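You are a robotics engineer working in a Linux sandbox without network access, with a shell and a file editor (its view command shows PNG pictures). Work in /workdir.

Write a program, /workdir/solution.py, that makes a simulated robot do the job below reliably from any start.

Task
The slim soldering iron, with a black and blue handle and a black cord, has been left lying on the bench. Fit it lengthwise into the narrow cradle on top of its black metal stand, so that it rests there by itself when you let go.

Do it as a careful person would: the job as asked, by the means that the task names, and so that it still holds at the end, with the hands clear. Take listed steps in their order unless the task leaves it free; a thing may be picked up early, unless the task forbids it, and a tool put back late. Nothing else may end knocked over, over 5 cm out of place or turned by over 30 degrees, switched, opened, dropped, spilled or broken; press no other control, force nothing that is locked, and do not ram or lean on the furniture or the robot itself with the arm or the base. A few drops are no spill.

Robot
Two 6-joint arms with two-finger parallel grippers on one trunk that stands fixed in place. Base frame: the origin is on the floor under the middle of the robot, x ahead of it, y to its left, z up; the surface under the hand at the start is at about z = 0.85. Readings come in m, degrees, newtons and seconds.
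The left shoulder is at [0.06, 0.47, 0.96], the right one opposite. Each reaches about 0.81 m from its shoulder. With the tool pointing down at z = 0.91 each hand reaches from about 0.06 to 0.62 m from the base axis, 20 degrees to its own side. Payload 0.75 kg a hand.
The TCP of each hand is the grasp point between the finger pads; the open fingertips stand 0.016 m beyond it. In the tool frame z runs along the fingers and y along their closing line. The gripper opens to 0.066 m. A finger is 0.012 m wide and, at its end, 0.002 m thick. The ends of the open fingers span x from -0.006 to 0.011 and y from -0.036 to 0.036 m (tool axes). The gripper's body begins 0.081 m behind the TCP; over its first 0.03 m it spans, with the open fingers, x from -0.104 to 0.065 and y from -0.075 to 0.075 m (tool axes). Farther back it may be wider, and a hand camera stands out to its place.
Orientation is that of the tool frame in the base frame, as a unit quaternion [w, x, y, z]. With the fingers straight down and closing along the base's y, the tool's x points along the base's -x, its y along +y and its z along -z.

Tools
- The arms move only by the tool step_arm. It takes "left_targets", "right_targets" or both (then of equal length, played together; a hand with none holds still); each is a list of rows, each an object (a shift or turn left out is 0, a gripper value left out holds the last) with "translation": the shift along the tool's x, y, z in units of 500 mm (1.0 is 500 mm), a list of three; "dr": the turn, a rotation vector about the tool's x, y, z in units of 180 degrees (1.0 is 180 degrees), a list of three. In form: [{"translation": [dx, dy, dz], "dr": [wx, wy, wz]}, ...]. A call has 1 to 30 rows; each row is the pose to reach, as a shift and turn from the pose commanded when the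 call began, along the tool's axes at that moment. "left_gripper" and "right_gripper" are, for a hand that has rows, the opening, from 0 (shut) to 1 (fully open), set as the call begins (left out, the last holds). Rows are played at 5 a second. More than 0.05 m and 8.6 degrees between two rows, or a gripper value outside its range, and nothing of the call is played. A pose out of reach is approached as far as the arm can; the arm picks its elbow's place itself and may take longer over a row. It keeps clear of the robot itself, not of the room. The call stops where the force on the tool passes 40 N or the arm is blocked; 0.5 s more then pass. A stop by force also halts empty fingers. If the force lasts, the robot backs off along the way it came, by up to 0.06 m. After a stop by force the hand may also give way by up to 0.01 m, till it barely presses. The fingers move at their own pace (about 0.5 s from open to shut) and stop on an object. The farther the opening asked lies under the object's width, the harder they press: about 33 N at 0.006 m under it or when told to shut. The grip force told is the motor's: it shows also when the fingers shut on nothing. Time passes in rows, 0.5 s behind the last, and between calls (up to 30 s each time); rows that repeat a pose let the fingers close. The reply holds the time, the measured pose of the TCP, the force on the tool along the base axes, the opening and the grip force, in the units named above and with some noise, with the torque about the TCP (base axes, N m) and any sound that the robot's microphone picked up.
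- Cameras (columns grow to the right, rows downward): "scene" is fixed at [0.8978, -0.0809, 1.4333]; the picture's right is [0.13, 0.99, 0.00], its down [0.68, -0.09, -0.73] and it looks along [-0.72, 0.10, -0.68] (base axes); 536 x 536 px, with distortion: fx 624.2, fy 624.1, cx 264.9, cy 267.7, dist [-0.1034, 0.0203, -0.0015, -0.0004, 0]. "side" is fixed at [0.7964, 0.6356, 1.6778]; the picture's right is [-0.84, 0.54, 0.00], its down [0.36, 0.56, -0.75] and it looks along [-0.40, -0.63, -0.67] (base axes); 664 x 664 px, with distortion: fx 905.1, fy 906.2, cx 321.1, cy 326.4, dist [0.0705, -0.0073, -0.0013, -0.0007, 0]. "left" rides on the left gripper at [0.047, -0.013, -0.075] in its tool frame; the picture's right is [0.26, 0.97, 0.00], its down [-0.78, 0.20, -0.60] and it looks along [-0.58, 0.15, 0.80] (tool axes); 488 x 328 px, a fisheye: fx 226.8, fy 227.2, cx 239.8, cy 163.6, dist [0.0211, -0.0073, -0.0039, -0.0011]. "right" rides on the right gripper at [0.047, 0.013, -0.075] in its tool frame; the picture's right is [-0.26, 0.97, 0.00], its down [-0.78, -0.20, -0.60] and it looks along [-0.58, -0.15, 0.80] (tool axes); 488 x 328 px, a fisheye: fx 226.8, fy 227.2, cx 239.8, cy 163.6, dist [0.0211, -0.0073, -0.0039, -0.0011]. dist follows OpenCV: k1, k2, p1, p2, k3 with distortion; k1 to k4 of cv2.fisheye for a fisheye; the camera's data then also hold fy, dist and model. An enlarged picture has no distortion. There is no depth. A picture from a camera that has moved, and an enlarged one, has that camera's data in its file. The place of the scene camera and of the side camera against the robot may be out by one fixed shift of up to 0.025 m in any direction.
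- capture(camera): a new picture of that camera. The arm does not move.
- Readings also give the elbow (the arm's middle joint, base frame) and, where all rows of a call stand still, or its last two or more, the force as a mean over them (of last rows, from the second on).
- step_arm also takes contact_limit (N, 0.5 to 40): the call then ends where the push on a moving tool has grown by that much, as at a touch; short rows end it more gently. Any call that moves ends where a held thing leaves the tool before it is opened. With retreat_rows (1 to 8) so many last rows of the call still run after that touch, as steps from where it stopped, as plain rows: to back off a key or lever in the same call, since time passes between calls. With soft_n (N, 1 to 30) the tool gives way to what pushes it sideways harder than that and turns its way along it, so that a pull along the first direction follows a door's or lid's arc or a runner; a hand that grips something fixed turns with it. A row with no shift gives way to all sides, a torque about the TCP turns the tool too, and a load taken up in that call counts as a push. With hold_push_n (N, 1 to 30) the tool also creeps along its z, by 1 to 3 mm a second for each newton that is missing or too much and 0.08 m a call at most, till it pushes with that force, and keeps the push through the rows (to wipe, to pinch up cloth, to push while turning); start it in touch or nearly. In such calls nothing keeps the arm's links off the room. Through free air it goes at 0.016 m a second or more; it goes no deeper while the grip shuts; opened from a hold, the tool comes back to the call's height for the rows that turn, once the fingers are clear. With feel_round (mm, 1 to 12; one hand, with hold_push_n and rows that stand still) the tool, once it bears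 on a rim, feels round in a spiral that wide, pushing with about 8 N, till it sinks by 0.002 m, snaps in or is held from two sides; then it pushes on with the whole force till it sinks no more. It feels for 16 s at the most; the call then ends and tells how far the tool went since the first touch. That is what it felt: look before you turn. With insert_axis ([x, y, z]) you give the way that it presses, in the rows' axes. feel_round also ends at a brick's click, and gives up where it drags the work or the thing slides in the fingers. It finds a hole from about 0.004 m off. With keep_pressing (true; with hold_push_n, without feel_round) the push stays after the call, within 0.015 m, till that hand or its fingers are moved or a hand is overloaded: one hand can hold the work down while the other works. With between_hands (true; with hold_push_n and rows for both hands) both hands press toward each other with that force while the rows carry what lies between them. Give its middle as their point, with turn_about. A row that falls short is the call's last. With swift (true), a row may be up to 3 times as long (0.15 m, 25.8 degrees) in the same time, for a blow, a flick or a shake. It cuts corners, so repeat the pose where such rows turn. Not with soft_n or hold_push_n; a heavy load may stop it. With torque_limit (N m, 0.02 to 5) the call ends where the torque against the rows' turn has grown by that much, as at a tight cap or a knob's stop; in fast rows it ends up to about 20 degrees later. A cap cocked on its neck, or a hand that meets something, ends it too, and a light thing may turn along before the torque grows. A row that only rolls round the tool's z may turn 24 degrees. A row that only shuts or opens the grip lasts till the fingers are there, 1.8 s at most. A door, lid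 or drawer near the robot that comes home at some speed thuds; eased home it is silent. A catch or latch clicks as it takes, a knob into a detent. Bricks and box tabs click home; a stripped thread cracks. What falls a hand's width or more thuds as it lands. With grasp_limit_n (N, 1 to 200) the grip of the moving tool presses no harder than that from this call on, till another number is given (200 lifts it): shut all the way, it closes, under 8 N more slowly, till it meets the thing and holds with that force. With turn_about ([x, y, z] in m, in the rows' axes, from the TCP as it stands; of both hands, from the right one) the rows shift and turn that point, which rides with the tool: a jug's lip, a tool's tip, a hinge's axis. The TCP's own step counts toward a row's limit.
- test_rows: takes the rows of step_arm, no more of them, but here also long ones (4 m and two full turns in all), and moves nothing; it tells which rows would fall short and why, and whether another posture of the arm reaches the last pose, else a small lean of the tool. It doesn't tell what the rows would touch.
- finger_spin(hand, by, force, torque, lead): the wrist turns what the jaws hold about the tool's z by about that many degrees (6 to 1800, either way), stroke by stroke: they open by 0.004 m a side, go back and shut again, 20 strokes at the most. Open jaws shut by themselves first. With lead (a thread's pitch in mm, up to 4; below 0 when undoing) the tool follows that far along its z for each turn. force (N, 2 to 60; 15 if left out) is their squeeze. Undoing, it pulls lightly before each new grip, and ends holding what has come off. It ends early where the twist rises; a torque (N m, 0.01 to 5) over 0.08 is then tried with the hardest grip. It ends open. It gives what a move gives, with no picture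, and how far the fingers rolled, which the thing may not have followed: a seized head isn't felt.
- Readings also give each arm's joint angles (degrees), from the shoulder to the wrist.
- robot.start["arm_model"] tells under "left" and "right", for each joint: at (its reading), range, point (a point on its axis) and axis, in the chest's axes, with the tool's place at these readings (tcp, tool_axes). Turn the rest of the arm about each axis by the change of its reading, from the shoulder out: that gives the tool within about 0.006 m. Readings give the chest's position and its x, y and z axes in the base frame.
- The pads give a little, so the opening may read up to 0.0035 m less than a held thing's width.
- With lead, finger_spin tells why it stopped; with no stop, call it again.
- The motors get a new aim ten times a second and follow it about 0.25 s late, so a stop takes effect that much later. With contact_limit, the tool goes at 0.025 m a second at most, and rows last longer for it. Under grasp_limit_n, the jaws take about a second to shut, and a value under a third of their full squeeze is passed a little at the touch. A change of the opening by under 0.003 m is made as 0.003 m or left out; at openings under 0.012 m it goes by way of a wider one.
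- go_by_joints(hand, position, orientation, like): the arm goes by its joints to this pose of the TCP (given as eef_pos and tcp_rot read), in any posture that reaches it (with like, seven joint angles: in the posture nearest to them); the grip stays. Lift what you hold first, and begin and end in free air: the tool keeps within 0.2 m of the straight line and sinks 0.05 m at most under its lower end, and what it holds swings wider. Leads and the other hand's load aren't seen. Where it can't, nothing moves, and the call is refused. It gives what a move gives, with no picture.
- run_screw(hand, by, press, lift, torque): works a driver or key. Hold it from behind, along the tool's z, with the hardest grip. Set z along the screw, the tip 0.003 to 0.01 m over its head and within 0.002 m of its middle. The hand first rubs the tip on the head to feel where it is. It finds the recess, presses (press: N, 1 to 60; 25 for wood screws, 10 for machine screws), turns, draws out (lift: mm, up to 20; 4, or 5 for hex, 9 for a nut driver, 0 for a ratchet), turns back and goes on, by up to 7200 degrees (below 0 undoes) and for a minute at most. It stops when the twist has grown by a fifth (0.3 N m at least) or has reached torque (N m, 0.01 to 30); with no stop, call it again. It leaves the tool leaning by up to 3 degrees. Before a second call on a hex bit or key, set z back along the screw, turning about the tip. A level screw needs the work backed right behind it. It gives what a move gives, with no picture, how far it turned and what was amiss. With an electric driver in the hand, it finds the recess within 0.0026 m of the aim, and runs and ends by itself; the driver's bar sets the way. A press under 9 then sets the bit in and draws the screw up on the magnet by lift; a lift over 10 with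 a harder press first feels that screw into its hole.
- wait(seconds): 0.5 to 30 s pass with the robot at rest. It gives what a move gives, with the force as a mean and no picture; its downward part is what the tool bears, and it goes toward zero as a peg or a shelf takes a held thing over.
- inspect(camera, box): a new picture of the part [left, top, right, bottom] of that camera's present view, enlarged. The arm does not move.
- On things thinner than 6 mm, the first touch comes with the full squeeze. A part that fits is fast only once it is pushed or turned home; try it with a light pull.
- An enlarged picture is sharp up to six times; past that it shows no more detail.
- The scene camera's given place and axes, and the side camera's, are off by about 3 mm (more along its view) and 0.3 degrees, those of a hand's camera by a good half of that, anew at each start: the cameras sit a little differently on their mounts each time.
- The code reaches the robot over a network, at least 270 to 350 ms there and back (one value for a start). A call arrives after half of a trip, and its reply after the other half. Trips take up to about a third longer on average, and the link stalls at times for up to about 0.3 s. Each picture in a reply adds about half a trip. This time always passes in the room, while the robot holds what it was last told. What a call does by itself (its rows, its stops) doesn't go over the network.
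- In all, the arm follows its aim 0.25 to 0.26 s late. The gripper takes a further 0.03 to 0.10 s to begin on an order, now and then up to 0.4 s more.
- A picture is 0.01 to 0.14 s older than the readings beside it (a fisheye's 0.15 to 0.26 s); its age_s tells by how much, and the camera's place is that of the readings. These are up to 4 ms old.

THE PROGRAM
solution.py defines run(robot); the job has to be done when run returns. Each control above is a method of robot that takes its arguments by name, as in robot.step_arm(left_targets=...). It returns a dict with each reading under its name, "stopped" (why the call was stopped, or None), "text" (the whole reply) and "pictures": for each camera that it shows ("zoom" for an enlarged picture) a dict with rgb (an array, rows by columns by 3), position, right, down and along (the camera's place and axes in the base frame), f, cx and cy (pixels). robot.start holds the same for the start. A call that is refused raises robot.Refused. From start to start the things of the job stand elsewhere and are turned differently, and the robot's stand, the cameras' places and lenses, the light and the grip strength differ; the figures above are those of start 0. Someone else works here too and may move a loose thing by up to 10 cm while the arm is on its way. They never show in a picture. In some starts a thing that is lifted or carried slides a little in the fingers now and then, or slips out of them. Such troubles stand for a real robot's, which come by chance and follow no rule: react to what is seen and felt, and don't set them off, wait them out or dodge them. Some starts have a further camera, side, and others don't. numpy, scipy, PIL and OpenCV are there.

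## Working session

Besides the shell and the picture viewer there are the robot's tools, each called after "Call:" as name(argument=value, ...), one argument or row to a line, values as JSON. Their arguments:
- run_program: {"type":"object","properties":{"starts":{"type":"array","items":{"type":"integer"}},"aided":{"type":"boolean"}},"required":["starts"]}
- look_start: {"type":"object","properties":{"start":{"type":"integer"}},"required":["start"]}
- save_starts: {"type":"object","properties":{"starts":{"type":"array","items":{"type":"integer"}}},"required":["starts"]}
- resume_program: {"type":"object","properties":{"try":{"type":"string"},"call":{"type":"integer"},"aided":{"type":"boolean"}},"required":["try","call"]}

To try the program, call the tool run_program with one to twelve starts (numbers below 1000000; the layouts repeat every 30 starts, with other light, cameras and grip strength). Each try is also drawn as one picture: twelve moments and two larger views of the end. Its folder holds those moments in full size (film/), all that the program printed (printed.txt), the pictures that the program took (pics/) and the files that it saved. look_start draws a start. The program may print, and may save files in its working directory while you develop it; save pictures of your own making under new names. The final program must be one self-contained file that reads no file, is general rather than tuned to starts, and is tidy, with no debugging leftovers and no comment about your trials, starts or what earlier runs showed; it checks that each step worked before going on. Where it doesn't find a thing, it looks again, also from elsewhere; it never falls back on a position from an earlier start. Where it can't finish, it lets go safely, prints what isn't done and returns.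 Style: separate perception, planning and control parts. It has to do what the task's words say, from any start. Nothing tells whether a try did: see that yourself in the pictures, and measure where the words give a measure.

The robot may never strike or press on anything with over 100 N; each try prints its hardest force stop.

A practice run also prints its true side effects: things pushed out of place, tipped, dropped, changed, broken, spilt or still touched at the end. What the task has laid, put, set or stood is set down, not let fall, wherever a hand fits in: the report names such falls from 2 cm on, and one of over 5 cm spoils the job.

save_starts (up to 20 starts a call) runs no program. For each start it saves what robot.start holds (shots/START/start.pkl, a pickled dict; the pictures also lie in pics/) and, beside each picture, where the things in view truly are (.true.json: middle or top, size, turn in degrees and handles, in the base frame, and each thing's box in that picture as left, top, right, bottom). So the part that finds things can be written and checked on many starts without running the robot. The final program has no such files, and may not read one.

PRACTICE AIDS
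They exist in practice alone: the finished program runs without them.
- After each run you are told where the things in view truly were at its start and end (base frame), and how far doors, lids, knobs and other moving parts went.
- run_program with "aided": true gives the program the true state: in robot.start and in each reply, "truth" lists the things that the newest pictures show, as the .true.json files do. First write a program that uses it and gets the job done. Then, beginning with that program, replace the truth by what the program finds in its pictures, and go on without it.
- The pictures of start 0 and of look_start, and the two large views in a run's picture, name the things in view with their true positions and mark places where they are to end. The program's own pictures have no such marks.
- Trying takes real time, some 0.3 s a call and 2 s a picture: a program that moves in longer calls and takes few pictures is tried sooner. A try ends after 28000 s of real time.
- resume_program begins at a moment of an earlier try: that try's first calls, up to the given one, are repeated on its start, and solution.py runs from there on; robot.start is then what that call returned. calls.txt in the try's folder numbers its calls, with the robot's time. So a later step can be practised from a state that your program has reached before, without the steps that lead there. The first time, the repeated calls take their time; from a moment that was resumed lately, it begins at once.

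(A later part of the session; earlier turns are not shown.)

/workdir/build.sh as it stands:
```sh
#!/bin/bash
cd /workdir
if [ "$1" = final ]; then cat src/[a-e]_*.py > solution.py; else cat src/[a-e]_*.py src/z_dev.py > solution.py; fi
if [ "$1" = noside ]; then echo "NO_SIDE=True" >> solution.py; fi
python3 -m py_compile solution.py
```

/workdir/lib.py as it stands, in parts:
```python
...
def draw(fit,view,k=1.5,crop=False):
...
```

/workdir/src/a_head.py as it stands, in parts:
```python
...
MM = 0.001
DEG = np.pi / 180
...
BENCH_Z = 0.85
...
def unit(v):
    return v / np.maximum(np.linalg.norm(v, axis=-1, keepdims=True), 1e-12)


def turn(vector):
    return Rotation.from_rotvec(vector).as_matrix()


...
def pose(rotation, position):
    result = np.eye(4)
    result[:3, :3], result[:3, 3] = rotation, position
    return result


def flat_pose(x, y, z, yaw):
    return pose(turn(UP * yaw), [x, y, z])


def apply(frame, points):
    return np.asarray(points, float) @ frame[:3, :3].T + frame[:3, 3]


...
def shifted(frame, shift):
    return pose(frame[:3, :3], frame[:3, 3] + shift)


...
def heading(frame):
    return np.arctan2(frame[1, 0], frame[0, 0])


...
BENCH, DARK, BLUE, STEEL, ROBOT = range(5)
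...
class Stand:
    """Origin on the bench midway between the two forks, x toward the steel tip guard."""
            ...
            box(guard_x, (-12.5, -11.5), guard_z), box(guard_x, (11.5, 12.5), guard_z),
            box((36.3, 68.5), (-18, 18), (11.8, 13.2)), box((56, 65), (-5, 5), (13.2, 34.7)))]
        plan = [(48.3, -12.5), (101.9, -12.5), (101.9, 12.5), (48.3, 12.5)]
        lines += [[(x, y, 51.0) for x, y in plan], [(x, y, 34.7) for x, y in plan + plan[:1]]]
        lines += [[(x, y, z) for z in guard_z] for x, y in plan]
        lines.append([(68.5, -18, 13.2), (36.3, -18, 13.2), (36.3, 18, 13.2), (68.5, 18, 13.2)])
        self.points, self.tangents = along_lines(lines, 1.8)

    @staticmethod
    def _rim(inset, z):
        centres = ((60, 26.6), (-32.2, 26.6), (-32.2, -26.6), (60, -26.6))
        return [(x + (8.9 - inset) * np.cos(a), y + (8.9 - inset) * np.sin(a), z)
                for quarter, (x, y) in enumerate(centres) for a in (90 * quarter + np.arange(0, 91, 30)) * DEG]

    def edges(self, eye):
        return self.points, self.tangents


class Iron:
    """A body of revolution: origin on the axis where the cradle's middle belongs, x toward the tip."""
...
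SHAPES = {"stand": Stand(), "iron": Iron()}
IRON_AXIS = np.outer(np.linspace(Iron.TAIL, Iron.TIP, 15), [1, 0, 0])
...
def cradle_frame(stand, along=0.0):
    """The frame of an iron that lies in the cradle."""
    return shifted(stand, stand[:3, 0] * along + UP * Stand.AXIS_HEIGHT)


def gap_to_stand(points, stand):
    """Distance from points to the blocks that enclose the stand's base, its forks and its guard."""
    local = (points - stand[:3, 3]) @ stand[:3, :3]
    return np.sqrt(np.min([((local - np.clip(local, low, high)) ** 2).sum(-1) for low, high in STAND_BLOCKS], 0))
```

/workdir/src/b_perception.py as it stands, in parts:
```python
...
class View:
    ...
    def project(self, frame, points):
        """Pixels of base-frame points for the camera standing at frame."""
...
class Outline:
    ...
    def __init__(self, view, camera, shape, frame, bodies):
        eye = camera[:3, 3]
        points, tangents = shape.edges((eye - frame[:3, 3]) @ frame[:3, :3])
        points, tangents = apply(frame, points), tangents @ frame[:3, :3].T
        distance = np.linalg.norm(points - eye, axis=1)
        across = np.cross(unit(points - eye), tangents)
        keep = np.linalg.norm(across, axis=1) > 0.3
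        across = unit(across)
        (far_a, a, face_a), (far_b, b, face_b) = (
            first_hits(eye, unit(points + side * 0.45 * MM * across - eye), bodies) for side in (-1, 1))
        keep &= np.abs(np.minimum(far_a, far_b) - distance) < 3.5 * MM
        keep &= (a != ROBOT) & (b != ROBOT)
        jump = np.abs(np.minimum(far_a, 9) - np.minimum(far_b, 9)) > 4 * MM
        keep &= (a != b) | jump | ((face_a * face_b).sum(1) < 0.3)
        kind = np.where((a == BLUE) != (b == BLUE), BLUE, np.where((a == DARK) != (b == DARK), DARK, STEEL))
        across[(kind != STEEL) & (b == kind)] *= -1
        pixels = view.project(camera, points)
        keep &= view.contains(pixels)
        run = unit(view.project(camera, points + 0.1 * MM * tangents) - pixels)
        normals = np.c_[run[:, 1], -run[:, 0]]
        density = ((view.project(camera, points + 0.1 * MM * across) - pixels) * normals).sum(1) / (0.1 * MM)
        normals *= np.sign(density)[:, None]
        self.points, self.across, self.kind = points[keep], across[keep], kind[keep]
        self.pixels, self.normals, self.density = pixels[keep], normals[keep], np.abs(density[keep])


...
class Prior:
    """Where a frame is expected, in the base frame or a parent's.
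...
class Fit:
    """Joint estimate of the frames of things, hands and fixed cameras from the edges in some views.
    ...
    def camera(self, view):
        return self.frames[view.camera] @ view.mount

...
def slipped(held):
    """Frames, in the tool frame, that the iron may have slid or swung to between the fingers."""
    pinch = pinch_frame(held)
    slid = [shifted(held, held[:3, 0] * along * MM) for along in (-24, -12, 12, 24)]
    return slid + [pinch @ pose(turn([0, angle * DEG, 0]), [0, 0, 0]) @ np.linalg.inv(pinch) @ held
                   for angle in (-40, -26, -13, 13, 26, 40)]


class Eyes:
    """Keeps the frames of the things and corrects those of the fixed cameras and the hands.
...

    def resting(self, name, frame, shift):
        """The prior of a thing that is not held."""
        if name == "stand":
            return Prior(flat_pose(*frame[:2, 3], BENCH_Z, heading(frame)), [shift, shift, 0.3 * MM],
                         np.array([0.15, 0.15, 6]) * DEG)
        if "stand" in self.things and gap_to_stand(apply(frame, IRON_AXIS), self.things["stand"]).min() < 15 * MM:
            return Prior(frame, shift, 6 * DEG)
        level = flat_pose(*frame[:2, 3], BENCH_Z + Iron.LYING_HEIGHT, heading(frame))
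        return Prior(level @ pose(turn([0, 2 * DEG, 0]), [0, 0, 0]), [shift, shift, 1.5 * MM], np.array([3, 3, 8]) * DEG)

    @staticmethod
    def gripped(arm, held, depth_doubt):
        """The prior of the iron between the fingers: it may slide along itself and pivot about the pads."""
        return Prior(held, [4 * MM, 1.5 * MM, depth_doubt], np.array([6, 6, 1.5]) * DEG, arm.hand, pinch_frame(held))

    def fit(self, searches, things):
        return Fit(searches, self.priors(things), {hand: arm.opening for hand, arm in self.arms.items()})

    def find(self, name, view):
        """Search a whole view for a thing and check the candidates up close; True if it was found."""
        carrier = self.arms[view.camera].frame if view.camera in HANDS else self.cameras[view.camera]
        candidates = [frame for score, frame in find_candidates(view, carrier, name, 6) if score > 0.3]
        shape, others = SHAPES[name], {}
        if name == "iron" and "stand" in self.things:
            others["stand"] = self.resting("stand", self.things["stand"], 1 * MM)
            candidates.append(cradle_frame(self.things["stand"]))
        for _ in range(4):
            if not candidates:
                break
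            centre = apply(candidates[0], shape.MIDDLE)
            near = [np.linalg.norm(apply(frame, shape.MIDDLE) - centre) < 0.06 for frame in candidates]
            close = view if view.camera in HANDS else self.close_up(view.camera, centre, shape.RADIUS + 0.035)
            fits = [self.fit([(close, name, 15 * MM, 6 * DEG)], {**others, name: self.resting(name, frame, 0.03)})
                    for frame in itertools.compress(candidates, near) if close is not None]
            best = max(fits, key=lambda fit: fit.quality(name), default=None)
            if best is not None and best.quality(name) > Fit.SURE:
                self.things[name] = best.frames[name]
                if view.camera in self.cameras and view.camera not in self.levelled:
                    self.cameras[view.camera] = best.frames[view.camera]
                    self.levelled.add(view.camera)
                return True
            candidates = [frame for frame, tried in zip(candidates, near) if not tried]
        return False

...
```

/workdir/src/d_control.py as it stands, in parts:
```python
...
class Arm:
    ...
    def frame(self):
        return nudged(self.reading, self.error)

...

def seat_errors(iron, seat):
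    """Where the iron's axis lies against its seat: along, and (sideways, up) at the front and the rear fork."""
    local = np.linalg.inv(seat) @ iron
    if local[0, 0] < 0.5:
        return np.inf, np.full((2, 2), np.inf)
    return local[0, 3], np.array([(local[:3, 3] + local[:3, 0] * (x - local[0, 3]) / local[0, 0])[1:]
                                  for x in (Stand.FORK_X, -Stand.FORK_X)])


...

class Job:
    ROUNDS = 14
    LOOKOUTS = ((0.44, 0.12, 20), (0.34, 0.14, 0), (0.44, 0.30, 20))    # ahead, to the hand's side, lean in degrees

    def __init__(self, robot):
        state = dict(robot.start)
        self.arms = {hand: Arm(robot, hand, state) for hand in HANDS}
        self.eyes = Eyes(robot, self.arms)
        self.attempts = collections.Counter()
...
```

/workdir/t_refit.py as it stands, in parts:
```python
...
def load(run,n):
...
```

```bash
cd /workdir && for f in runs/031*/log.txt; do awk '/> go_over/{p=1} /> let_go/{p=0} p' $f | grep -o "sd\[[^]]*\]" | tr -d 'sd[]' | awk '{m=$1; if($2>m)m=$2; if($3>m)m=$3; printf "%s ",m}'; echo; done; for s in 66 71; do echo == $s; awk '/> level/{n++} n==1' runs/031_start$s/log.txt | cut -c1-200 | head -32; done
```

```text
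1.7 1.4 1.3 1.2 
0.4 0.4 0.4 0.4 0.4 
0.3 0.3 0.3 0.3 0.3 
0.4 0.4 0.9 0.9 1. 
0.5 0.4 0.4 0.4 
1.3 0.4 0.4 0.4 0.4 0.3 0.3 0.8 
0.7 0.7 0.6 0.8 0.9 
0.5 0.4 0.8 0.4 
1.4 1. 0.9 0.9 0.8 0.8 0.7 0.7 
1.6 0.9 1. 1. 
== 66
> level c81
 fit24 c83 t159 sc.st=0.71/0.63 sc.ir=0.71/0.42 ri.st=0.94/0.83 ri.ir=0.61/0.48
 fit25 c83 t159 sc.st=0.73/0.56 sc.irx0.21/0.37 ri.st=0.93/0.79 ri.ir=0.70/0.52
     iron [469.9 -84.3 899.9] y-101.1 t4.9 err [-16.6   5.8  -2.1][-0.3 -3.  -0.1] w 28.1 station -7.7 y -8.0 depth -59.6 pitch 36.0 skew 12.4 dd 0.4
     seat 2.6 y[-0.7  0.9] z[8.3 4.5] sd[1.4 0.3 1.2] stand [470.3 -81.8 850. ] y-99.1 t-0.1 TRUE -3.4 y[-1.6  0.7] z2.7 st-99
       r go18 [-183.7 -221.6   86.6] 67.8 off [-1.3  0.3  2.3] 1.2 F[10  6  4] el 108 wr -4
> survey c84
 fit26 c85 t168 sc.st=0.71/0.60 sc.irx0.35/0.87
     iron [469.9 -84.3 899.9] y-101.1 t4.9
     seat 2.4 y[-0.7  0.7] z[8.4 4.5] sd[2.4 2.2 2. ] stand [470.3 -82.  850. ] y-99.3 t-0.1 TRUE -3.4 y[-1.6  0.7] z2.7 st-99
 fit27 c87 t168 sc.irx0.00/0.00
 fit28 c87 t168 sc.irx0.00/0.00
 fit29 c88 t168 sc.irx0.00/0.00
 fit30 c89 t168 sc.irx0.00/0.00
 fit31 c89 t168 sc.irx0.00/0.00
 fit32 c89 t168 sc.irx0.00/0.00
 fit33 c89 t168 sc.ir=0.58/0.73
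 fit34 c91 t168 sc.st=0.68/0.54 sc.irx0.00/0.00
PLAN ('right', 'cost 1.0 f1 p16 r20', False) 0.2s
       r go20 [177.2 291.5 -46.9] 54.9 off [ 1.6 -1.  -9.4] 1.2 F[-16 -18  -6] el 55 wr -31
 fit35 c93 t180 sc.st=0.70/0.52 sc.irx0.00/0.00
     iron [488.4 -30.6 927.6] y-102.4 t0.1
     seat -53.0 y[5.3 7.7] z[34.4 34.4] sd[4.4 4.2 1.5] stand [470.6 -81.3 850. ] y-99.3 t-0.0 TRUE -3.4 y[-1.6  0.7] z2.7 st-99
 fit36 c95 t180 sc.irx0.00/0.00
 fit37 c96 t180 sc.irx0.00/0.00
 fit38 c97 t180 sc.irx0.00/0.00
 fit39 c97 t180 sc.irx0.00/0.00
 fit40 c97 t180 sc.irx0.00/0.00
 fit41 c98 t180 sc.irx0.00/0.00
 fit42 c100 t180 sc.irx0.00/0.00 ri.ir=0.71/0.00
     iron [483.3 -49.5 859.4] y-101.1 t-3.8 err [-11.4  25.2 -17.5][ 7.2 -3.7  1.2] w 66.0 station -65.1 y 16.5 depth -111.6 pitch 18.3 skew -1.2 dd 0.4 TRUE [484.3 -81.6 899.1] y-102.0 t-11.0
PLAN ('right', 'cost 2.5 f1 p20 r5', '[410.6  -6.3 858.5] y-135.0 t0.0') 4.6s
== 71
> level c80
 fit26 c82 t154 sc.st=0.81/0.83 sc.ir=0.69/0.73 ri.st=0.92/0.75 ri.ir=0.53/0.46
 fit27 c82 t154 sc.st=0.80/0.83 sc.ir=0.81/0.60 ri.st=0.90/0.74 ri.irx0.49/0.43
     iron [ 541.5 -126.7  910.4] y-101.8 t1.5 err [ 8.8 16.4  0.1][-0.  -1.4  1.4] w 28.1 station -9.9 y -4.9 depth -44.9 pitch 28.6 skew 14.4 dd 0.8
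     seat 13.6 y[-3.5 -1.7] z[17.4 16.2] sd[10.1  1.4  9.2] stand [ 546.9 -113.9  850. ] y-99.4 t-0.1 TRUE -3.5 y[-0.6  1.7] z0.7 st-99
       r go19 [-258.1 -192.8   86.1] 67.5 off [-1.5 -0.8  1.8] 1.2 F[12  4  4] el 114 wr -1
> survey c83
 fit28 c84 t163 sc.st=0.84/0.83 sc.ir=0.89/0.69
     iron [ 541.5 -127.1  910.2] y-102.3 t2.0
     seat 13.8 y[-3.5 -1.3] z[17.2 15.6] sd[1.6 0.4 1.5] stand [ 546.8 -113.9  850. ] y-99.5 t-0.0 TRUE -3.5 y[-0.6  1.7] z0.7 st-99
PLAN ('right', 'cost 2.2 f1 p24 r-0', False) 3.4s
       r go19 [257.  184.2 -63.9] 50.9 off [ 0.3 -0.2 -5.1] 1.1 F[-21 -11  -6] el 60 wr -52
 fit29 c86 t174 sc.st=0.82/0.85 sc.ir=0.86/0.65
     iron [ 541.4 -128.9  908.4] y-103.1 t7.6
     seat 16.2 y[-3.3 -0.5] z[15.9 10. ] sd[1.8 0.4 1.3] stand [ 546.9 -113.4  850. ] y-99.5 t-0.0 TRUE -3.5 y[-0.6  1.7] z0.7 st-99
 fit30 c88 t174 sc.ir=0.85/0.63 ri.ir=0.83/0.52
 fit31 c88 t174 sc.ir=0.82/0.67 ri.ir=0.84/0.57
     iron [ 543.9 -122.4  901.4] y-103.1 t6.8 err [ 8.7 14.3 -0.1][-1.8 -0.4  1. ] w 65.9 station 7.8 y -2.1 depth -69.1 pitch 26.2 skew 0.2 dd 0.8 TRUE [ 538.3 -128.6  897.1] y-102.0 t-11.0
PLAN ('right', 'cost 2.5 f1 p12 r10', False) 4.7s
> pick c88
       r go6 [-6.6 34.6  1.4] 18.2 off [ 1.1 -0.3 -0.7] 0.3 F[-20 -17  -7] el 49 wr -41
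 fit32 c91 t184 sc.ir=0.82/0.68 ri.ir=0.81/0.69
     iron [ 544.6 -118.7  901. ] y-102.4 t2.5 err [6.8 9.8 4.7][ 0.2 -1.5  1.9] w 65.9 station 0.7 y 2.3 depth -72.9 pitch 9.9 skew 0.5 dd 0.8 TRUE [ 538.3 -128.6  897.1] y-102.0 t-11.0
       r go1 [  6.9   6.3 -37. ] 2.4 off [-1.7  1.4  0. ] 0.3 F[2 3 6] el 53 wr -41
 fit33 c94 t188 sc.ir=0.88/0.81 ri.ir=0.77/0.72
     iron [ 544.3 -119.   901.8] y-102.3 t1.6 err [6.9 9.6 7.2][ 0.4 -1.3  1.9] w 28.0 station -5.7 y -1.6 depth -37.7 pitch 11.2 skew 0.5 dd 0.8 TRUE [ 538.3 -128.6  897.1] y-102.0 t-11.0
       r go1 [  8.1   2.4 -20.8] 0.9 off [ 0.1 -0.2 -3.7] 0.6 F[4 4 6] el 54 wr -41
       r go1 [-0.1  0.2  3.7] 0.6 off [ 0.7 -0.7 -0.9] 0.4 F[-8 -7 -7] el 53 wr -41
       r go1 [-0.7  0.7  0.9] 0.4 off [ 0.3 -0.2  0.1] 0.5 F[-7 -6 -7] el 53 wr -41
 fit34 c99 t196 sc.ir=0.81/0.72 ri.ir=0.77/0.70
     iron [ 544.1 -120.1  903. ] y-102.4 t1.5 err [6.7 9.3 8.8][-0.1 -1.   1.7] w 28.0 station -6.7 y 2.5 depth -16.1 pitch 10.9 skew 0.1 dd 0.8 TRUE [ 538.3 -128.6  897.1] y-102.0 t-11.0
       r go1 [ 1.3  0.5 -8.2] 1.2 off [-0.7  1.4  2.7] 0.5 F[12 10  3] el 54 wr -41
```

```bash
cd /workdir && cat > t_q.py <<'EOF'
import re,glob,numpy as np
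R=[]
for f in sorted(glob.glob('runs/01[5-8]*/log.txt')+glob.glob('runs/03*/log.txt')):
    L=open(f).read().split('\n'); phase=''
    for i,l in enumerate(L):
        if l.startswith('> '): phase=l.split()[1]
        if l.startswith('PLAN'): phase='plan'
        if l.startswith(' fit') and i+1<len(L) and L[i+1].startswith('     iron'):
            w=re.search(r' w ([\d.]+)',L[i+1])
            for cam,th,ok,s,d in re.findall(r'(ri|le)\.(ir|st)([=x])([\d.]+)/([\d.]+)',l):
                R.append((th,'held' if w and float(w.group(1))<18 and phase!='level' else phase,ok,float(s),float(d),f[5:-8],l.split()[0]))
import collections
G=collections.defaultdict(list)
for r in R: G[r[0],r[1]].append(r)
for k,v in G.items():
    q=np.array([r[3]+r[4] for r in v if r[2]=='='])
    print(k,len(v),'rej',sum(r[2]=='x' for r in v),np.percentile(q,[0,2,10,50]).round(2) if len(q) else '',[(r[3],r[4],r[5],r[6]) for r in sorted(v,key=lambda r:r[3]+r[4]) if r[2]=='='][:3])
EOF
python3 t_q.py
```

```text
('ir', 'plan') 118 rej 0 [0.71 0.9  1.   1.6 ] [(0.71, 0.0, '031_start66', 'fit42'), (0.81, 0.03, '018_start27', 'fit7'), (0.89, 0.0, '030_start39', 'fit8')]
('ir', 'pick') 237 rej 0 [0.75 0.9  0.99 1.43] [(0.75, 0.0, '031_start66', 'fit43'), (0.81, 0.0, '031_start66', 'fit45'), (0.82, 0.0, '031_start66', 'fit44')]
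('ir', 'held') 477 rej 0 [0.89 0.99 1.04 1.57] [(0.89, 0.0, '016_start5', 'fit20'), (0.95, 0.0, '018_start22', 'fit22'), (0.96, 0.0, '016_start5', 'fit32')]
('st', 'held') 299 rej 0 [0.89 1.06 1.33 1.66] [(0.67, 0.22, '015_start1', 'fit40'), (0.71, 0.23, '015_start1', 'fit36'), (0.63, 0.34, '015_start1', 'fit37')]
('st', 'level') 27 rej 0 [1.21 1.25 1.34 1.64] [(0.63, 0.58, '030_start54', 'fit18'), (0.74, 0.54, '030_start39', 'fit37'), (0.86, 0.47, '031_start67', 'fit23')]
('ir', 'level') 27 rej 2 [0.97 0.99 1.02 1.34] [(0.58, 0.39, '031_start70', 'fit19'), (0.58, 0.43, '031_start67', 'fit21'), (0.5, 0.52, '030_start58', 'fit45')]
```

```bash
cd /workdir && python3 - <<'EOF'
p='src/d_control.py'; s=open(p).read()
i=s.index('def seat_errors'); j=s.index('class Job:')
block=s[i:j]; s=s[:i]+s[j:]
open(p,'w').write(s)
p='src/a_head.py'; s=open(p).read()
s=s.replace('def gap_to_stand(',block+'def gap_to_stand(')
open(p,'w').write(s)

p='src/b_perception.py'; s=open(p).read()
old=s[s.index('    def resting(self'):s.index('    @staticmethod\n    def gripped')]
new='''    def resting(self, name, frame, shift):
        """The prior of a thing that is not held: on the bench or, for the iron, in the rear notch or on the stand."""
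        if name == "stand":
            return Prior(flat_pose(*frame[:2, 3], BENCH_Z, heading(frame)), [shift, shift, 0.3 * MM],
                         np.array([0.15, 0.15, 6]) * DEG)
        stand = self.things.get("stand")
        if stand is not None and gap_to_stand(apply(frame, IRON_AXIS), stand).min() < 15 * MM:
            along, (_, rear) = seat_errors(frame, cradle_frame(stand))
            if abs(along) > 50 * MM or np.abs(rear).max() > 5 * MM:
                return Prior(frame, min(shift, 8 * MM), 6 * DEG)
            return Prior(shifted(np.linalg.inv(stand) @ frame, -np.r_[0, rear]), np.array([8, 1.2, 0.8]) * MM,
                         np.array([6, 8, 4]) * DEG, "stand", cradle_frame(np.eye(4), -Stand.FORK_X))
        level = flat_pose(*frame[:2, 3], BENCH_Z + Iron.LYING_HEIGHT, heading(frame))
        return Prior(level @ pitched(2 * DEG), [shift, shift, 1.5 * MM], np.array([3, 3, 8]) * DEG)

'''
s=s.replace(old,new)
s=s.replace('''    return slid + [pinch @ pose(turn([0, angle * DEG, 0]), [0, 0, 0]) @ np.linalg.inv(pinch) @ held
                   for angle in (-40, -26, -13, 13, 26, 40)]
''','''    return slid + [pinch @ pitched(angle * DEG) @ np.linalg.inv(pinch) @ held for angle in (-40, -26, -13, 13, 26, 40)]


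def cradled(stand):
    """Frames that the iron may have in the rear notch: level or tipped, and slid back more or less."""
    notch = cradle_frame(stand, -Stand.FORK_X)
    return [notch @ pitched(-angle * DEG) @ pose(np.eye(3), [Stand.FORK_X + along * MM, 0, 0])
            for angle, along in ((2, 0), (12, -5), (10, -25), (22, -12), (22, -35), (34, -25))]
''')
s=s.replace('''            candidates.append(cradle_frame(self.things["stand"]))
''','''            candidates[2:2] = cradled(self.things["stand"])
''')
open(p,'w').write(s)
p='src/a_head.py'; s=open(p).read()
s=s.replace('''def apply(frame''','''def pitched(angle):
    """A turn about y, which lowers the x axis."""
    return pose(turn([0, angle, 0]), [0, 0, 0])


def apply(frame''')
open(p,'w').write(s)
EOF
./build.sh; cat > t_cradle.py <<'EOF'
from t_refit import *
import re
for d in sorted(glob.glob('runs/03[01]_*'))[int(sys.argv[1])::2]:
    L=open(d+'/log.txt').read().split('\n')
    k=[i for i,l in enumerate(L) if l.startswith('> level')][0]
    ns=[int(re.search(r'fit(\d+)',l).group(1)) for l in L[k:] if l.startswith(' fit')]
    sv=[i for i,l in enumerate(L) if l.startswith('> survey') and i>k][0]
    n2=int(re.search(r'fit(\d+)',L[sv+1]).group(1)); o=d[5:]
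    S,Pr,op,fr0,tr,views=load(d[5:],ns[0]); e=Eyes.__new__(Eyes); e.things={m:Pr[m].expected for m in SHAPES}
    for n in (ns[0],n2):
        S,Pr,op,fr,tr,views=load(d[5:],n)
        S=[s for s in S if s[0].camera!='side']
        Pr.update({m:e.resting(m,f,6*MM) for m,f in e.things.items()})
        f=Fit(S,Pr,op); e.things={m:f.frames[m] for m in SHAPES}
        a,fk=seat_errors(f.frames['iron'],cradle_frame(f.frames['stand'])); at,_=seat_errors(tr['iron'],cradle_frame(tr['stand']))
        o+=' | '+' '.join(f"{v.camera[:2]}{'=' if (v,n) in f.pairs else 'x'}{f.support.get((v,n),0):.2f}/{f.detail.get((v,n),0):.2f}" for v,n,_,_ in S if n=='iron')+f' al {a*1e3:.1f} z{(fk[:,1]*1e3).round(1)}'
    print(o,f'TRUE {at*1e3:.1f} {(tr["iron"][2,3]+tr["iron"][2,0]*.016-.8933)*1e3:.1f}',flush=True)
EOF
(python3 t_cradle.py 0 > /tmp/m0.txt & python3 t_cradle.py 1 > /tmp/m1.txt; wait); cat /tmp/m0.txt /tmp/m1.txt
```

```text
030_start31 | sc=0.95/0.76 ri=0.85/0.51 al -4.4 z[2.1 0.8] | sc=0.96/0.76 al -3.8 z[ 0.9 -0. ] TRUE -3.9 1.7
030_start38 | sc=0.97/0.82 ri=0.54/0.44 al -3.4 z[4.7 0.7] | sc=0.95/0.74 al -3.3 z[ 4.5 -0. ] TRUE -2.6 3.7
030_start47 | sc=0.95/0.80 ri=0.89/0.45 al 3.9 z[-0.1 -0. ] | sc=0.96/0.85 al 3.9 z[ 0.3 -0. ] TRUE inf 0.7
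030_start55 | sc=0.90/0.89 ri=0.65/0.54 al -3.7 z[0.6 0.3] | sc=0.92/0.90 al -3.4 z[2.8 0.4] TRUE -3.6 1.7
030_start58 | sc=0.97/0.83 ri=0.64/0.34 al -4.0 z[-1.1  0.5] | sc=0.92/0.78 al -3.6 z[ 0.8 -0.2] TRUE -3.4 0.7
031_start62 | sc=0.88/0.83 ri=0.73/0.56 al -3.7 z[2.3 0.6] | sc=0.88/0.84 al -3.5 z[ 2.8 -0.2] TRUE -2.6 2.7
031_start64 | sc=0.83/0.62 ri=0.81/0.76 al -3.5 z[0.2 0.3] | sc=0.83/0.64 al -3.3 z[-0.4 -0.1] TRUE -0.9 0.7
031_start66 | sc=0.72/0.49 ri=0.59/0.46 al -3.2 z[2.5 0.5] | scx0.35/0.87 al -3.1 z[ 2. -0.] TRUE -3.4 2.7
031_start70 | sc=0.78/0.61 ri=0.53/0.40 al -3.4 z[1.3 0.9] | sc=0.81/0.78 al -3.2 z[ 1.7 -0.2] TRUE -3.6 1.7
031_start85 | sc=0.80/0.68 ri=0.73/0.60 al -3.6 z[1.  0.1] | sc=0.84/0.66 al -3.1 z[2.3 0.3] TRUE -2.6 0.7
030_start33 | sc=0.86/0.75 rix0.44/0.41 al -1.9 z[ 5.4 -0.5] | sc=0.87/0.75 al -2.5 z[ 5.9 -0. ] TRUE -2.3 5.7
030_start39 | sc=0.94/0.87 ri=0.79/0.56 al 1.1 z[0.2 0.2] | sc=0.92/0.82 al 1.2 z[0.8 0.1] TRUE inf 0.7
030_start54 | sc=0.85/0.68 le=0.72/0.78 al -3.9 z[1.1 0.5] | sc=0.85/0.59 al -3.2 z[ 0.2 -0.1] TRUE -3.5 0.7
030_start57 | sc=0.93/0.78 ri=0.78/0.62 al -3.5 z[0.3 0.4] | sc=0.93/0.79 al -3.5 z[0.1 0. ] TRUE -1.4 0.7
031_start60 | scx0.00/0.00 ri=0.78/0.63 al -2.8 z[2.2 0.7] | sc=0.96/0.81 al -3.8 z[1.  0.1] TRUE -4.0 0.7
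031_start63 | sc=0.87/0.68 ri=0.71/0.39 al -3.6 z[5.1 1. ] | sc=0.90/0.62 al -3.1 z[-0.4 -0.2] TRUE -1.4 0.7
031_start65 | sc=0.88/0.72 ri=0.69/0.60 al -4.2 z[2.  0.4] | sc=0.90/0.75 al -3.8 z[ 2.6 -0. ] TRUE -1.3 2.7
031_start67 | sc=0.94/0.72 rix0.45/0.46 al -3.8 z[ 6.4 -0. ] | sc=0.90/0.85 al -3.6 z[0.8 0. ] TRUE -3.4 0.7
031_start71 | sc=0.74/0.68 ri=0.52/0.46 al -3.3 z[1.2 0.2] | sc=0.86/0.74 al -3.3 z[1.1 0.1] TRUE -3.5 0.7
```

```bash
cd /workdir && python3 - <<'EOF'
from t_refit import *
S,Pr,op,fr,tr,views=load('031_start66',26)
S0,Pr0,op0,fr0,tr0,views0=load('031_start66',24)
e=Eyes.__new__(Eyes); e.things={'stand':fr['stand'],'iron':cradle_frame(fr['stand'],-3*MM)}
Pr.update({m:e.resting(m,f,6*MM) for m,f in e.things.items()})
Fit.ENOUGH=.2
f=Fit(S,Pr,op); v=views[0]; k=700/v.width
print(f.support,f.detail,v.width)
a=draw(f,v,k); b=cv2.resize(v.picture['rgb'][:,:,::-1],a.shape[1::-1],interpolation=cv2.INTER_CUBIC)
m=cv2.resize((np.dstack([v.maps[BLUE],v.maps[DARK],v.maps[DARK]])*255).astype(np.uint8),a.shape[1::-1])
cv2.imwrite('view/refit.png',np.hstack([b,a,m]))
EOF
```

```text
{(<lib.View object at 0x7fba845eaa50>, 'stand'): np.float64(0.7541899441340782), (<lib.View object at 0x7fba845eaa50>, 'iron'): np.float64(0.34285714285714286)} {(<lib.View object at 0x7fba845eaa50>, 'stand'): np.float64(0.6074074074074074), (<lib.View object at 0x7fba845eaa50>, 'iron'): np.float64(0.8301886792452831)} 536
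```

View /workdir/view/refit.png

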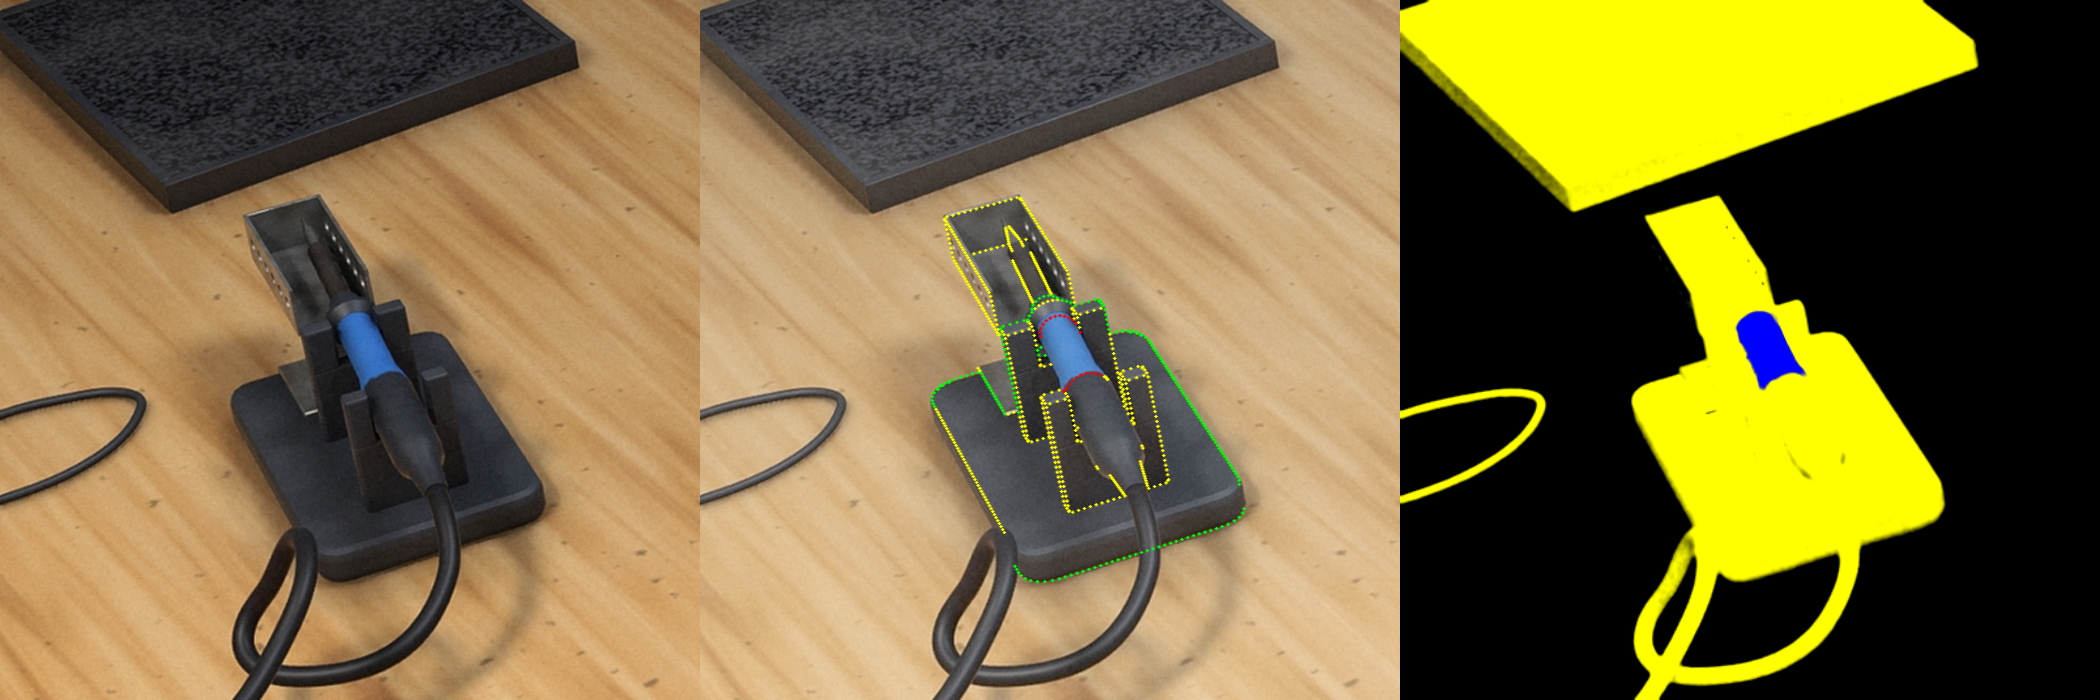

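```bash
cd /workdir && cat > t_reg.py <<'EOF'
from t_refit import *
import re
out=[]
for d in sorted(glob.glob('runs/03[01]_*'))[int(sys.argv[1])::2]:
    L=open(d+'/log.txt').read().split('\n')
    for i,l in enumerate(L[:-2]):
        if l.startswith(' fit') and L[i+1].startswith('     iron') and L[i+2].startswith('     seat') and 'sc.ir' in l:
            n=int(re.search(r'fit(\d+)',l).group(1)); S,Pr,op,fr,tr,views=load(d[5:],n)
            if len(tr)<2: continue
            at,ft=seat_errors(tr['iron'],cradle_frame(tr['stand']))
            if not abs(at)<.012 or np.abs(ft[:,0]).max()>.01: continue
            if Pr['iron'].parent is None:
                e=Eyes.__new__(Eyes); e.things={'stand':Pr['stand'].expected,'iron':cradle_frame(Pr['stand'].expected,-3*MM)}; Pr['iron']=e.resting('iron',e.things['iron'],.006)
            f=Fit(S,Pr,op); rel=np.linalg.inv(f.frames['stand'])@f.frames['iron']; a,fk=seat_errors(f.frames['iron'],cradle_frame(f.frames['stand']))
            zt=tr['iron'][2,3]+tr['iron'][2,0]*.016-.85; z=rel[2,3]+rel[2,0]*.016
            out.append((d[5:],n,Pr['iron'].parent,(a-at)*1e3,(fk[:,0].mean()-ft[:,0].mean())*1e3,(z-zt)*1e3,{(v.camera,m):(f.support.get((v,m),0),f.detail.get((v,m),0)) for v,m,_,_ in S}))
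pickle.dump(out,open(f'/tmp/reg{sys.argv[1]}.pkl','wb'))
EOF
cat > reg.sh <<'EOF'
cd /workdir; (python3 t_reg.py 0 & python3 t_reg.py 1; wait); python3 - <<'E'
import pickle,numpy as np,collections
R=pickle.load(open('/tmp/reg0.pkl','rb'))+pickle.load(open('/tmp/reg1.pkl','rb'))
for run in ('030','031'):
  for held in (True,False):
    A=np.array([r[3:6] for r in R if r[0].startswith(run) and (r[2]!='stand')==held]); print(run,'held' if held else 'free',len(A),'mean',A.mean(0).round(2),'sd',A.std(0).round(2),'max',np.abs(A).max(0).round(1))
G=collections.defaultdict(list)
for r in R:
    for (c,m),v in r[6].items(): G['hand' if c in('left','right') else c,m,'held' if r[2]!='stand' else 'free'].append(v)
for k,v in sorted(G.items()): v=np.array(v); print(k,len(v),'rej',(v[:,0]<.5).sum(),'sup',np.percentile(v[:,0],[5,50]).round(2),'det',np.percentile(v[:,1],[5,50]).round(2))
E
EOF
bash reg.sh
python3 - <<'EOF'
p='/workdir/src/b_perception.py'; s=open(p).read()
s=s.replace('''        keep = np.linalg.norm(across, axis=1) > 0.3
        across = unit(across)
''','''        broadside = np.linalg.norm(across, axis=1)
        across = unit(across)
''').replace('''        keep &= np.abs(np.minimum(far_a, far_b) - distance) < 3.5 * MM
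''','''        keep = (broadside > 0.3) & (np.abs(np.minimum(far_a, far_b) - distance) * broadside < 3.2 * MM)
''')
open(p,'w').write(s)
EOF
echo; bash reg.sh
python3 - <<'EOF'
p='/workdir/src/b_perception.py'; s=open(p).read()
s=s.replace('''np.where((a == DARK) != (b == DARK), DARK, STEEL))
''','''np.where(on_bench, DARK, STEEL))
''').replace('''        kind = np.where((a == BLUE)''','''        on_bench = (np.minimum(a, b) == BENCH) & (np.maximum(a, b) == DARK)
        kind = np.where((a == BLUE)''')
open(p,'w').write(s)
EOF
echo; bash reg.sh
```

```text
030 held 43 mean [-0.68  0.13  0.04] sd [0.85 0.37 0.52] max [3.2 0.9 1.9]
030 free 14 mean [-0.81 -0.02 -0.33] sd [0.72 0.3  0.36] max [2.4 0.6 1.1]
031 held 51 mean [-0.03  0.03  0.34] sd [0.71 0.41 0.77] max [1.7 1.1 2.2]
031 free 32 mean [-0.16 -0.15 -0.34] sd [1.8  0.55 1.14] max [7.2 1.1 3.8]
('hand', 'iron', 'free') 25 rej 4 sup [0.48 0.7 ] det [0.41 0.52]
('hand', 'iron', 'held') 94 rej 0 sup [0.62 0.83] det [0.46 0.76]
('hand', 'stand', 'free') 25 rej 0 sup [0.77 0.92] det [0.54 0.7 ]
('hand', 'stand', 'held') 94 rej 0 sup [0.71 0.92] det [0.53 0.76]
('scene', 'iron', 'free') 46 rej 4 sup [0.35 0.87] det [0.51 0.72]
('scene', 'iron', 'held') 94 rej 16 sup [0.   0.83] det [0.   0.77]
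('scene', 'stand', 'free') 46 rej 0 sup [0.67 0.87] det [0.59 0.72]
('scene', 'stand', 'held') 94 rej 3 sup [0.61 0.83] det [0.55 0.66]
('side', 'iron', 'free') 14 rej 0 sup [0.77 0.79] det [0.58 0.81]
('side', 'iron', 'held') 43 rej 10 sup [0.   0.84] det [0.   0.75]
('side', 'stand', 'free') 14 rej 0 sup [0.65 0.83] det [0.59 0.67]
('side', 'stand', 'held') 43 rej 0 sup [0.58 0.8 ] det [0.56 0.65]

030 held 43 mean [-0.75  0.13  0.09] sd [0.85 0.35 0.51] max [3.2 0.9 1.9]
030 free 14 mean [-0.72 -0.02 -0.44] sd [0.73 0.3  0.42] max [2.4 0.6 1. ]
031 held 51 mean [-0.1  -0.05  0.43] sd [0.71 0.36 0.85] max [2.  1.  2.7]
031 free 32 mean [-0.07 -0.21 -0.35] sd [1.68 0.53 1.12] max [5.4 1.1 3. ]
('hand', 'iron', 'free') 25 rej 1 sup [0.52 0.72] det [0.38 0.53]
('hand', 'iron', 'held') 94 rej 0 sup [0.66 0.86] det [0.45 0.74]
('hand', 'stand', 'free') 25 rej 0 sup [0.77 0.91] det [0.56 0.7 ]
('hand', 'stand', 'held') 94 rej 0 sup [0.71 0.92] det [0.53 0.76]
('scene', 'iron', 'free') 46 rej 2 sup [0.67 0.87] det [0.53 0.72]
('scene', 'iron', 'held') 94 rej 14 sup [0.   0.84] det [0.   0.77]
('scene', 'stand', 'free') 46 rej 0 sup [0.68 0.87] det [0.59 0.73]
('scene', 'stand', 'held') 94 rej 3 sup [0.62 0.83] det [0.54 0.66]
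('side', 'iron', 'free') 14 rej 0 sup [0.77 0.79] det [0.57 0.78]
('side', 'iron', 'held') 43 rej 10 sup [0.   0.83] det [0.   0.71]
('side', 'stand', 'free') 14 rej 0 sup [0.66 0.84] det [0.59 0.67]
('side', 'stand', 'held') 43 rej 0 sup [0.58 0.8 ] det [0.54 0.65]

030 held 43 mean [-0.78  0.15  0.17] sd [0.86 0.36 0.52] max [3.3 1.  1.9]
030 free 14 mean [-0.71 -0.03 -0.42] sd [0.75 0.3  0.42] max [2.4 0.5 1.1]
031 held 51 mean [-0.12 -0.05  0.69] sd [0.77 0.35 0.99] max [2.6 0.9 3.3]
031 free 32 mean [-0.09 -0.17 -0.16] sd [1.41 0.47 1.  ] max [2.7 1.1 2.4]
('hand', 'iron', 'free') 25 rej 3 sup [0.43 0.69] det [0.38 0.55]
('hand', 'iron', 'held') 94 rej 0 sup [0.7 0.9] det [0.52 0.74]
('hand', 'stand', 'free') 25 rej 0 sup [0.86 0.94] det [0.63 0.75]
('hand', 'stand', 'held') 94 rej 0 sup [0.84 0.96] det [0.6  0.77]
('scene', 'iron', 'free') 46 rej 3 sup [0.19 0.95] det [0.14 0.72]
('scene', 'iron', 'held') 94 rej 23 sup [0.   0.93] det [0.   0.74]
('scene', 'stand', 'free') 46 rej 0 sup [0.75 0.94] det [0.61 0.75]
('scene', 'stand', 'held') 94 rej 0 sup [0.71 0.9 ] det [0.56 0.68]
('side', 'iron', 'free') 14 rej 0 sup [0.9  0.95] det [0.56 0.78]
('side', 'iron', 'held') 43 rej 10 sup [0.   0.91] det [0.   0.73]
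('side', 'stand', 'free') 14 rej 0 sup [0.86 0.89] det [0.6 0.7]
('side', 'stand', 'held') 43 rej 0 sup [0.71 0.88] det [0.58 0.66]
```

```bash
cd /workdir && python3 - <<'EOF'
p='/workdir/src/b_perception.py'; s=open(p).read()
s=s.replace('''np.where(on_bench, DARK, STEEL))
''','''np.where((a == DARK) != (b == DARK), DARK, STEEL))
''').replace('''        on_bench = (np.minimum(a, b) == BENCH) & (np.maximum(a, b) == DARK)
''','')
open(p,'w').write(s)
EOF
python3 - <<'EOF'
from t_refit import *
ims=[]
for run,n in (('030_start33',38),('031_start71',26),('031_start67',21)):
    S,Pr,op,fr,tr,views=load(run,n)
    e=Eyes.__new__(Eyes); e.things={'stand':Pr['stand'].expected,'iron':cradle_frame(Pr['stand'].expected,-3*MM)}; Pr['iron']=e.resting('iron',e.things['iron'],.006)
    Fit.ENOUGH=.2
    f=Fit(S,Pr,op); v=views[-1]; print(f.support[v,'iron'],f.detail[v,'iron'])
    a=draw(f,v,4); c=(v.project(f.camera(v),f.frames['iron'][:3,3][None])[0]*4).astype(int); x=c[0]-250
    ims.append(a[:620,x:x+500])
cv2.imwrite('view/refit.png',np.hstack(ims))
EOF
```

```text
0.5617977528089888 0.4875
0.5875706214689266 0.5238095238095238
0.5737704918032787 0.44594594594594594
```

View /workdir/view/refit.png

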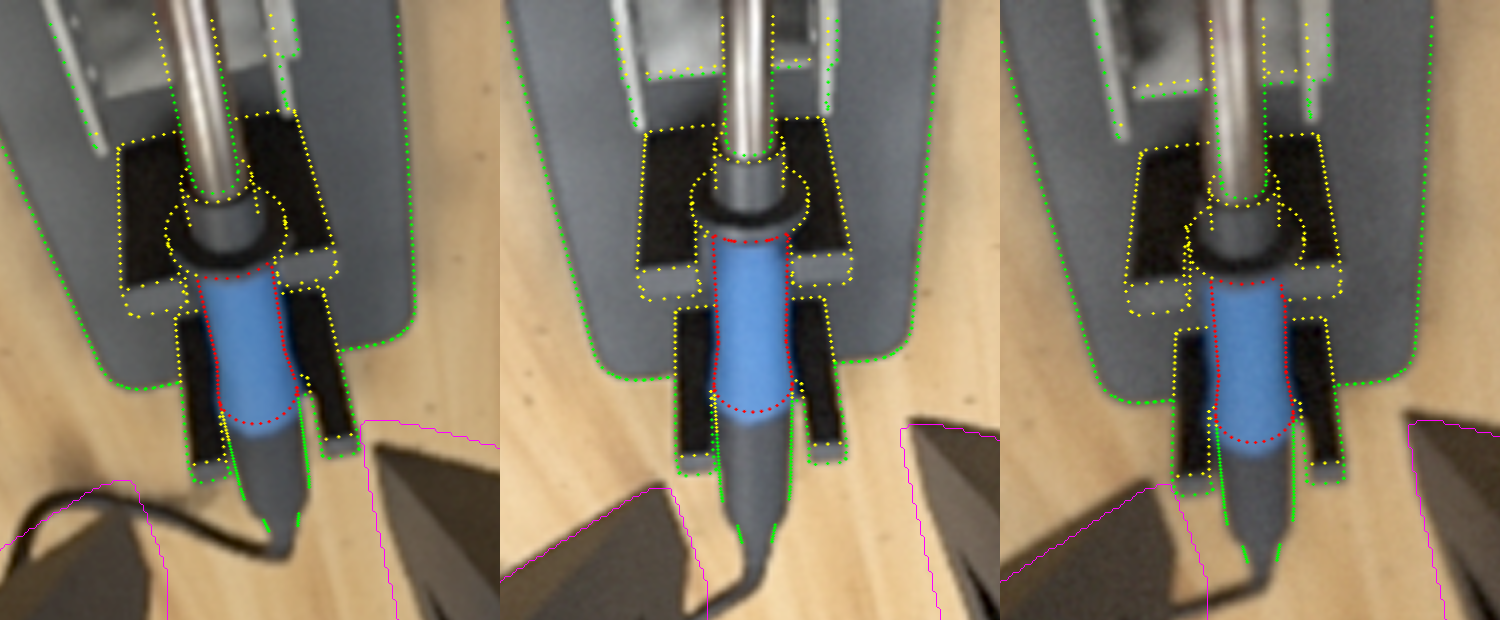

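```bash
cd /workdir && ./build.sh && tail -3 solution.py
```

```text
    if NO_SIDE: robot.start['pictures'].pop('side',None)
    try: _run(Spy(robot))
    except Exception: P(traceback.format_exc()); raise
```

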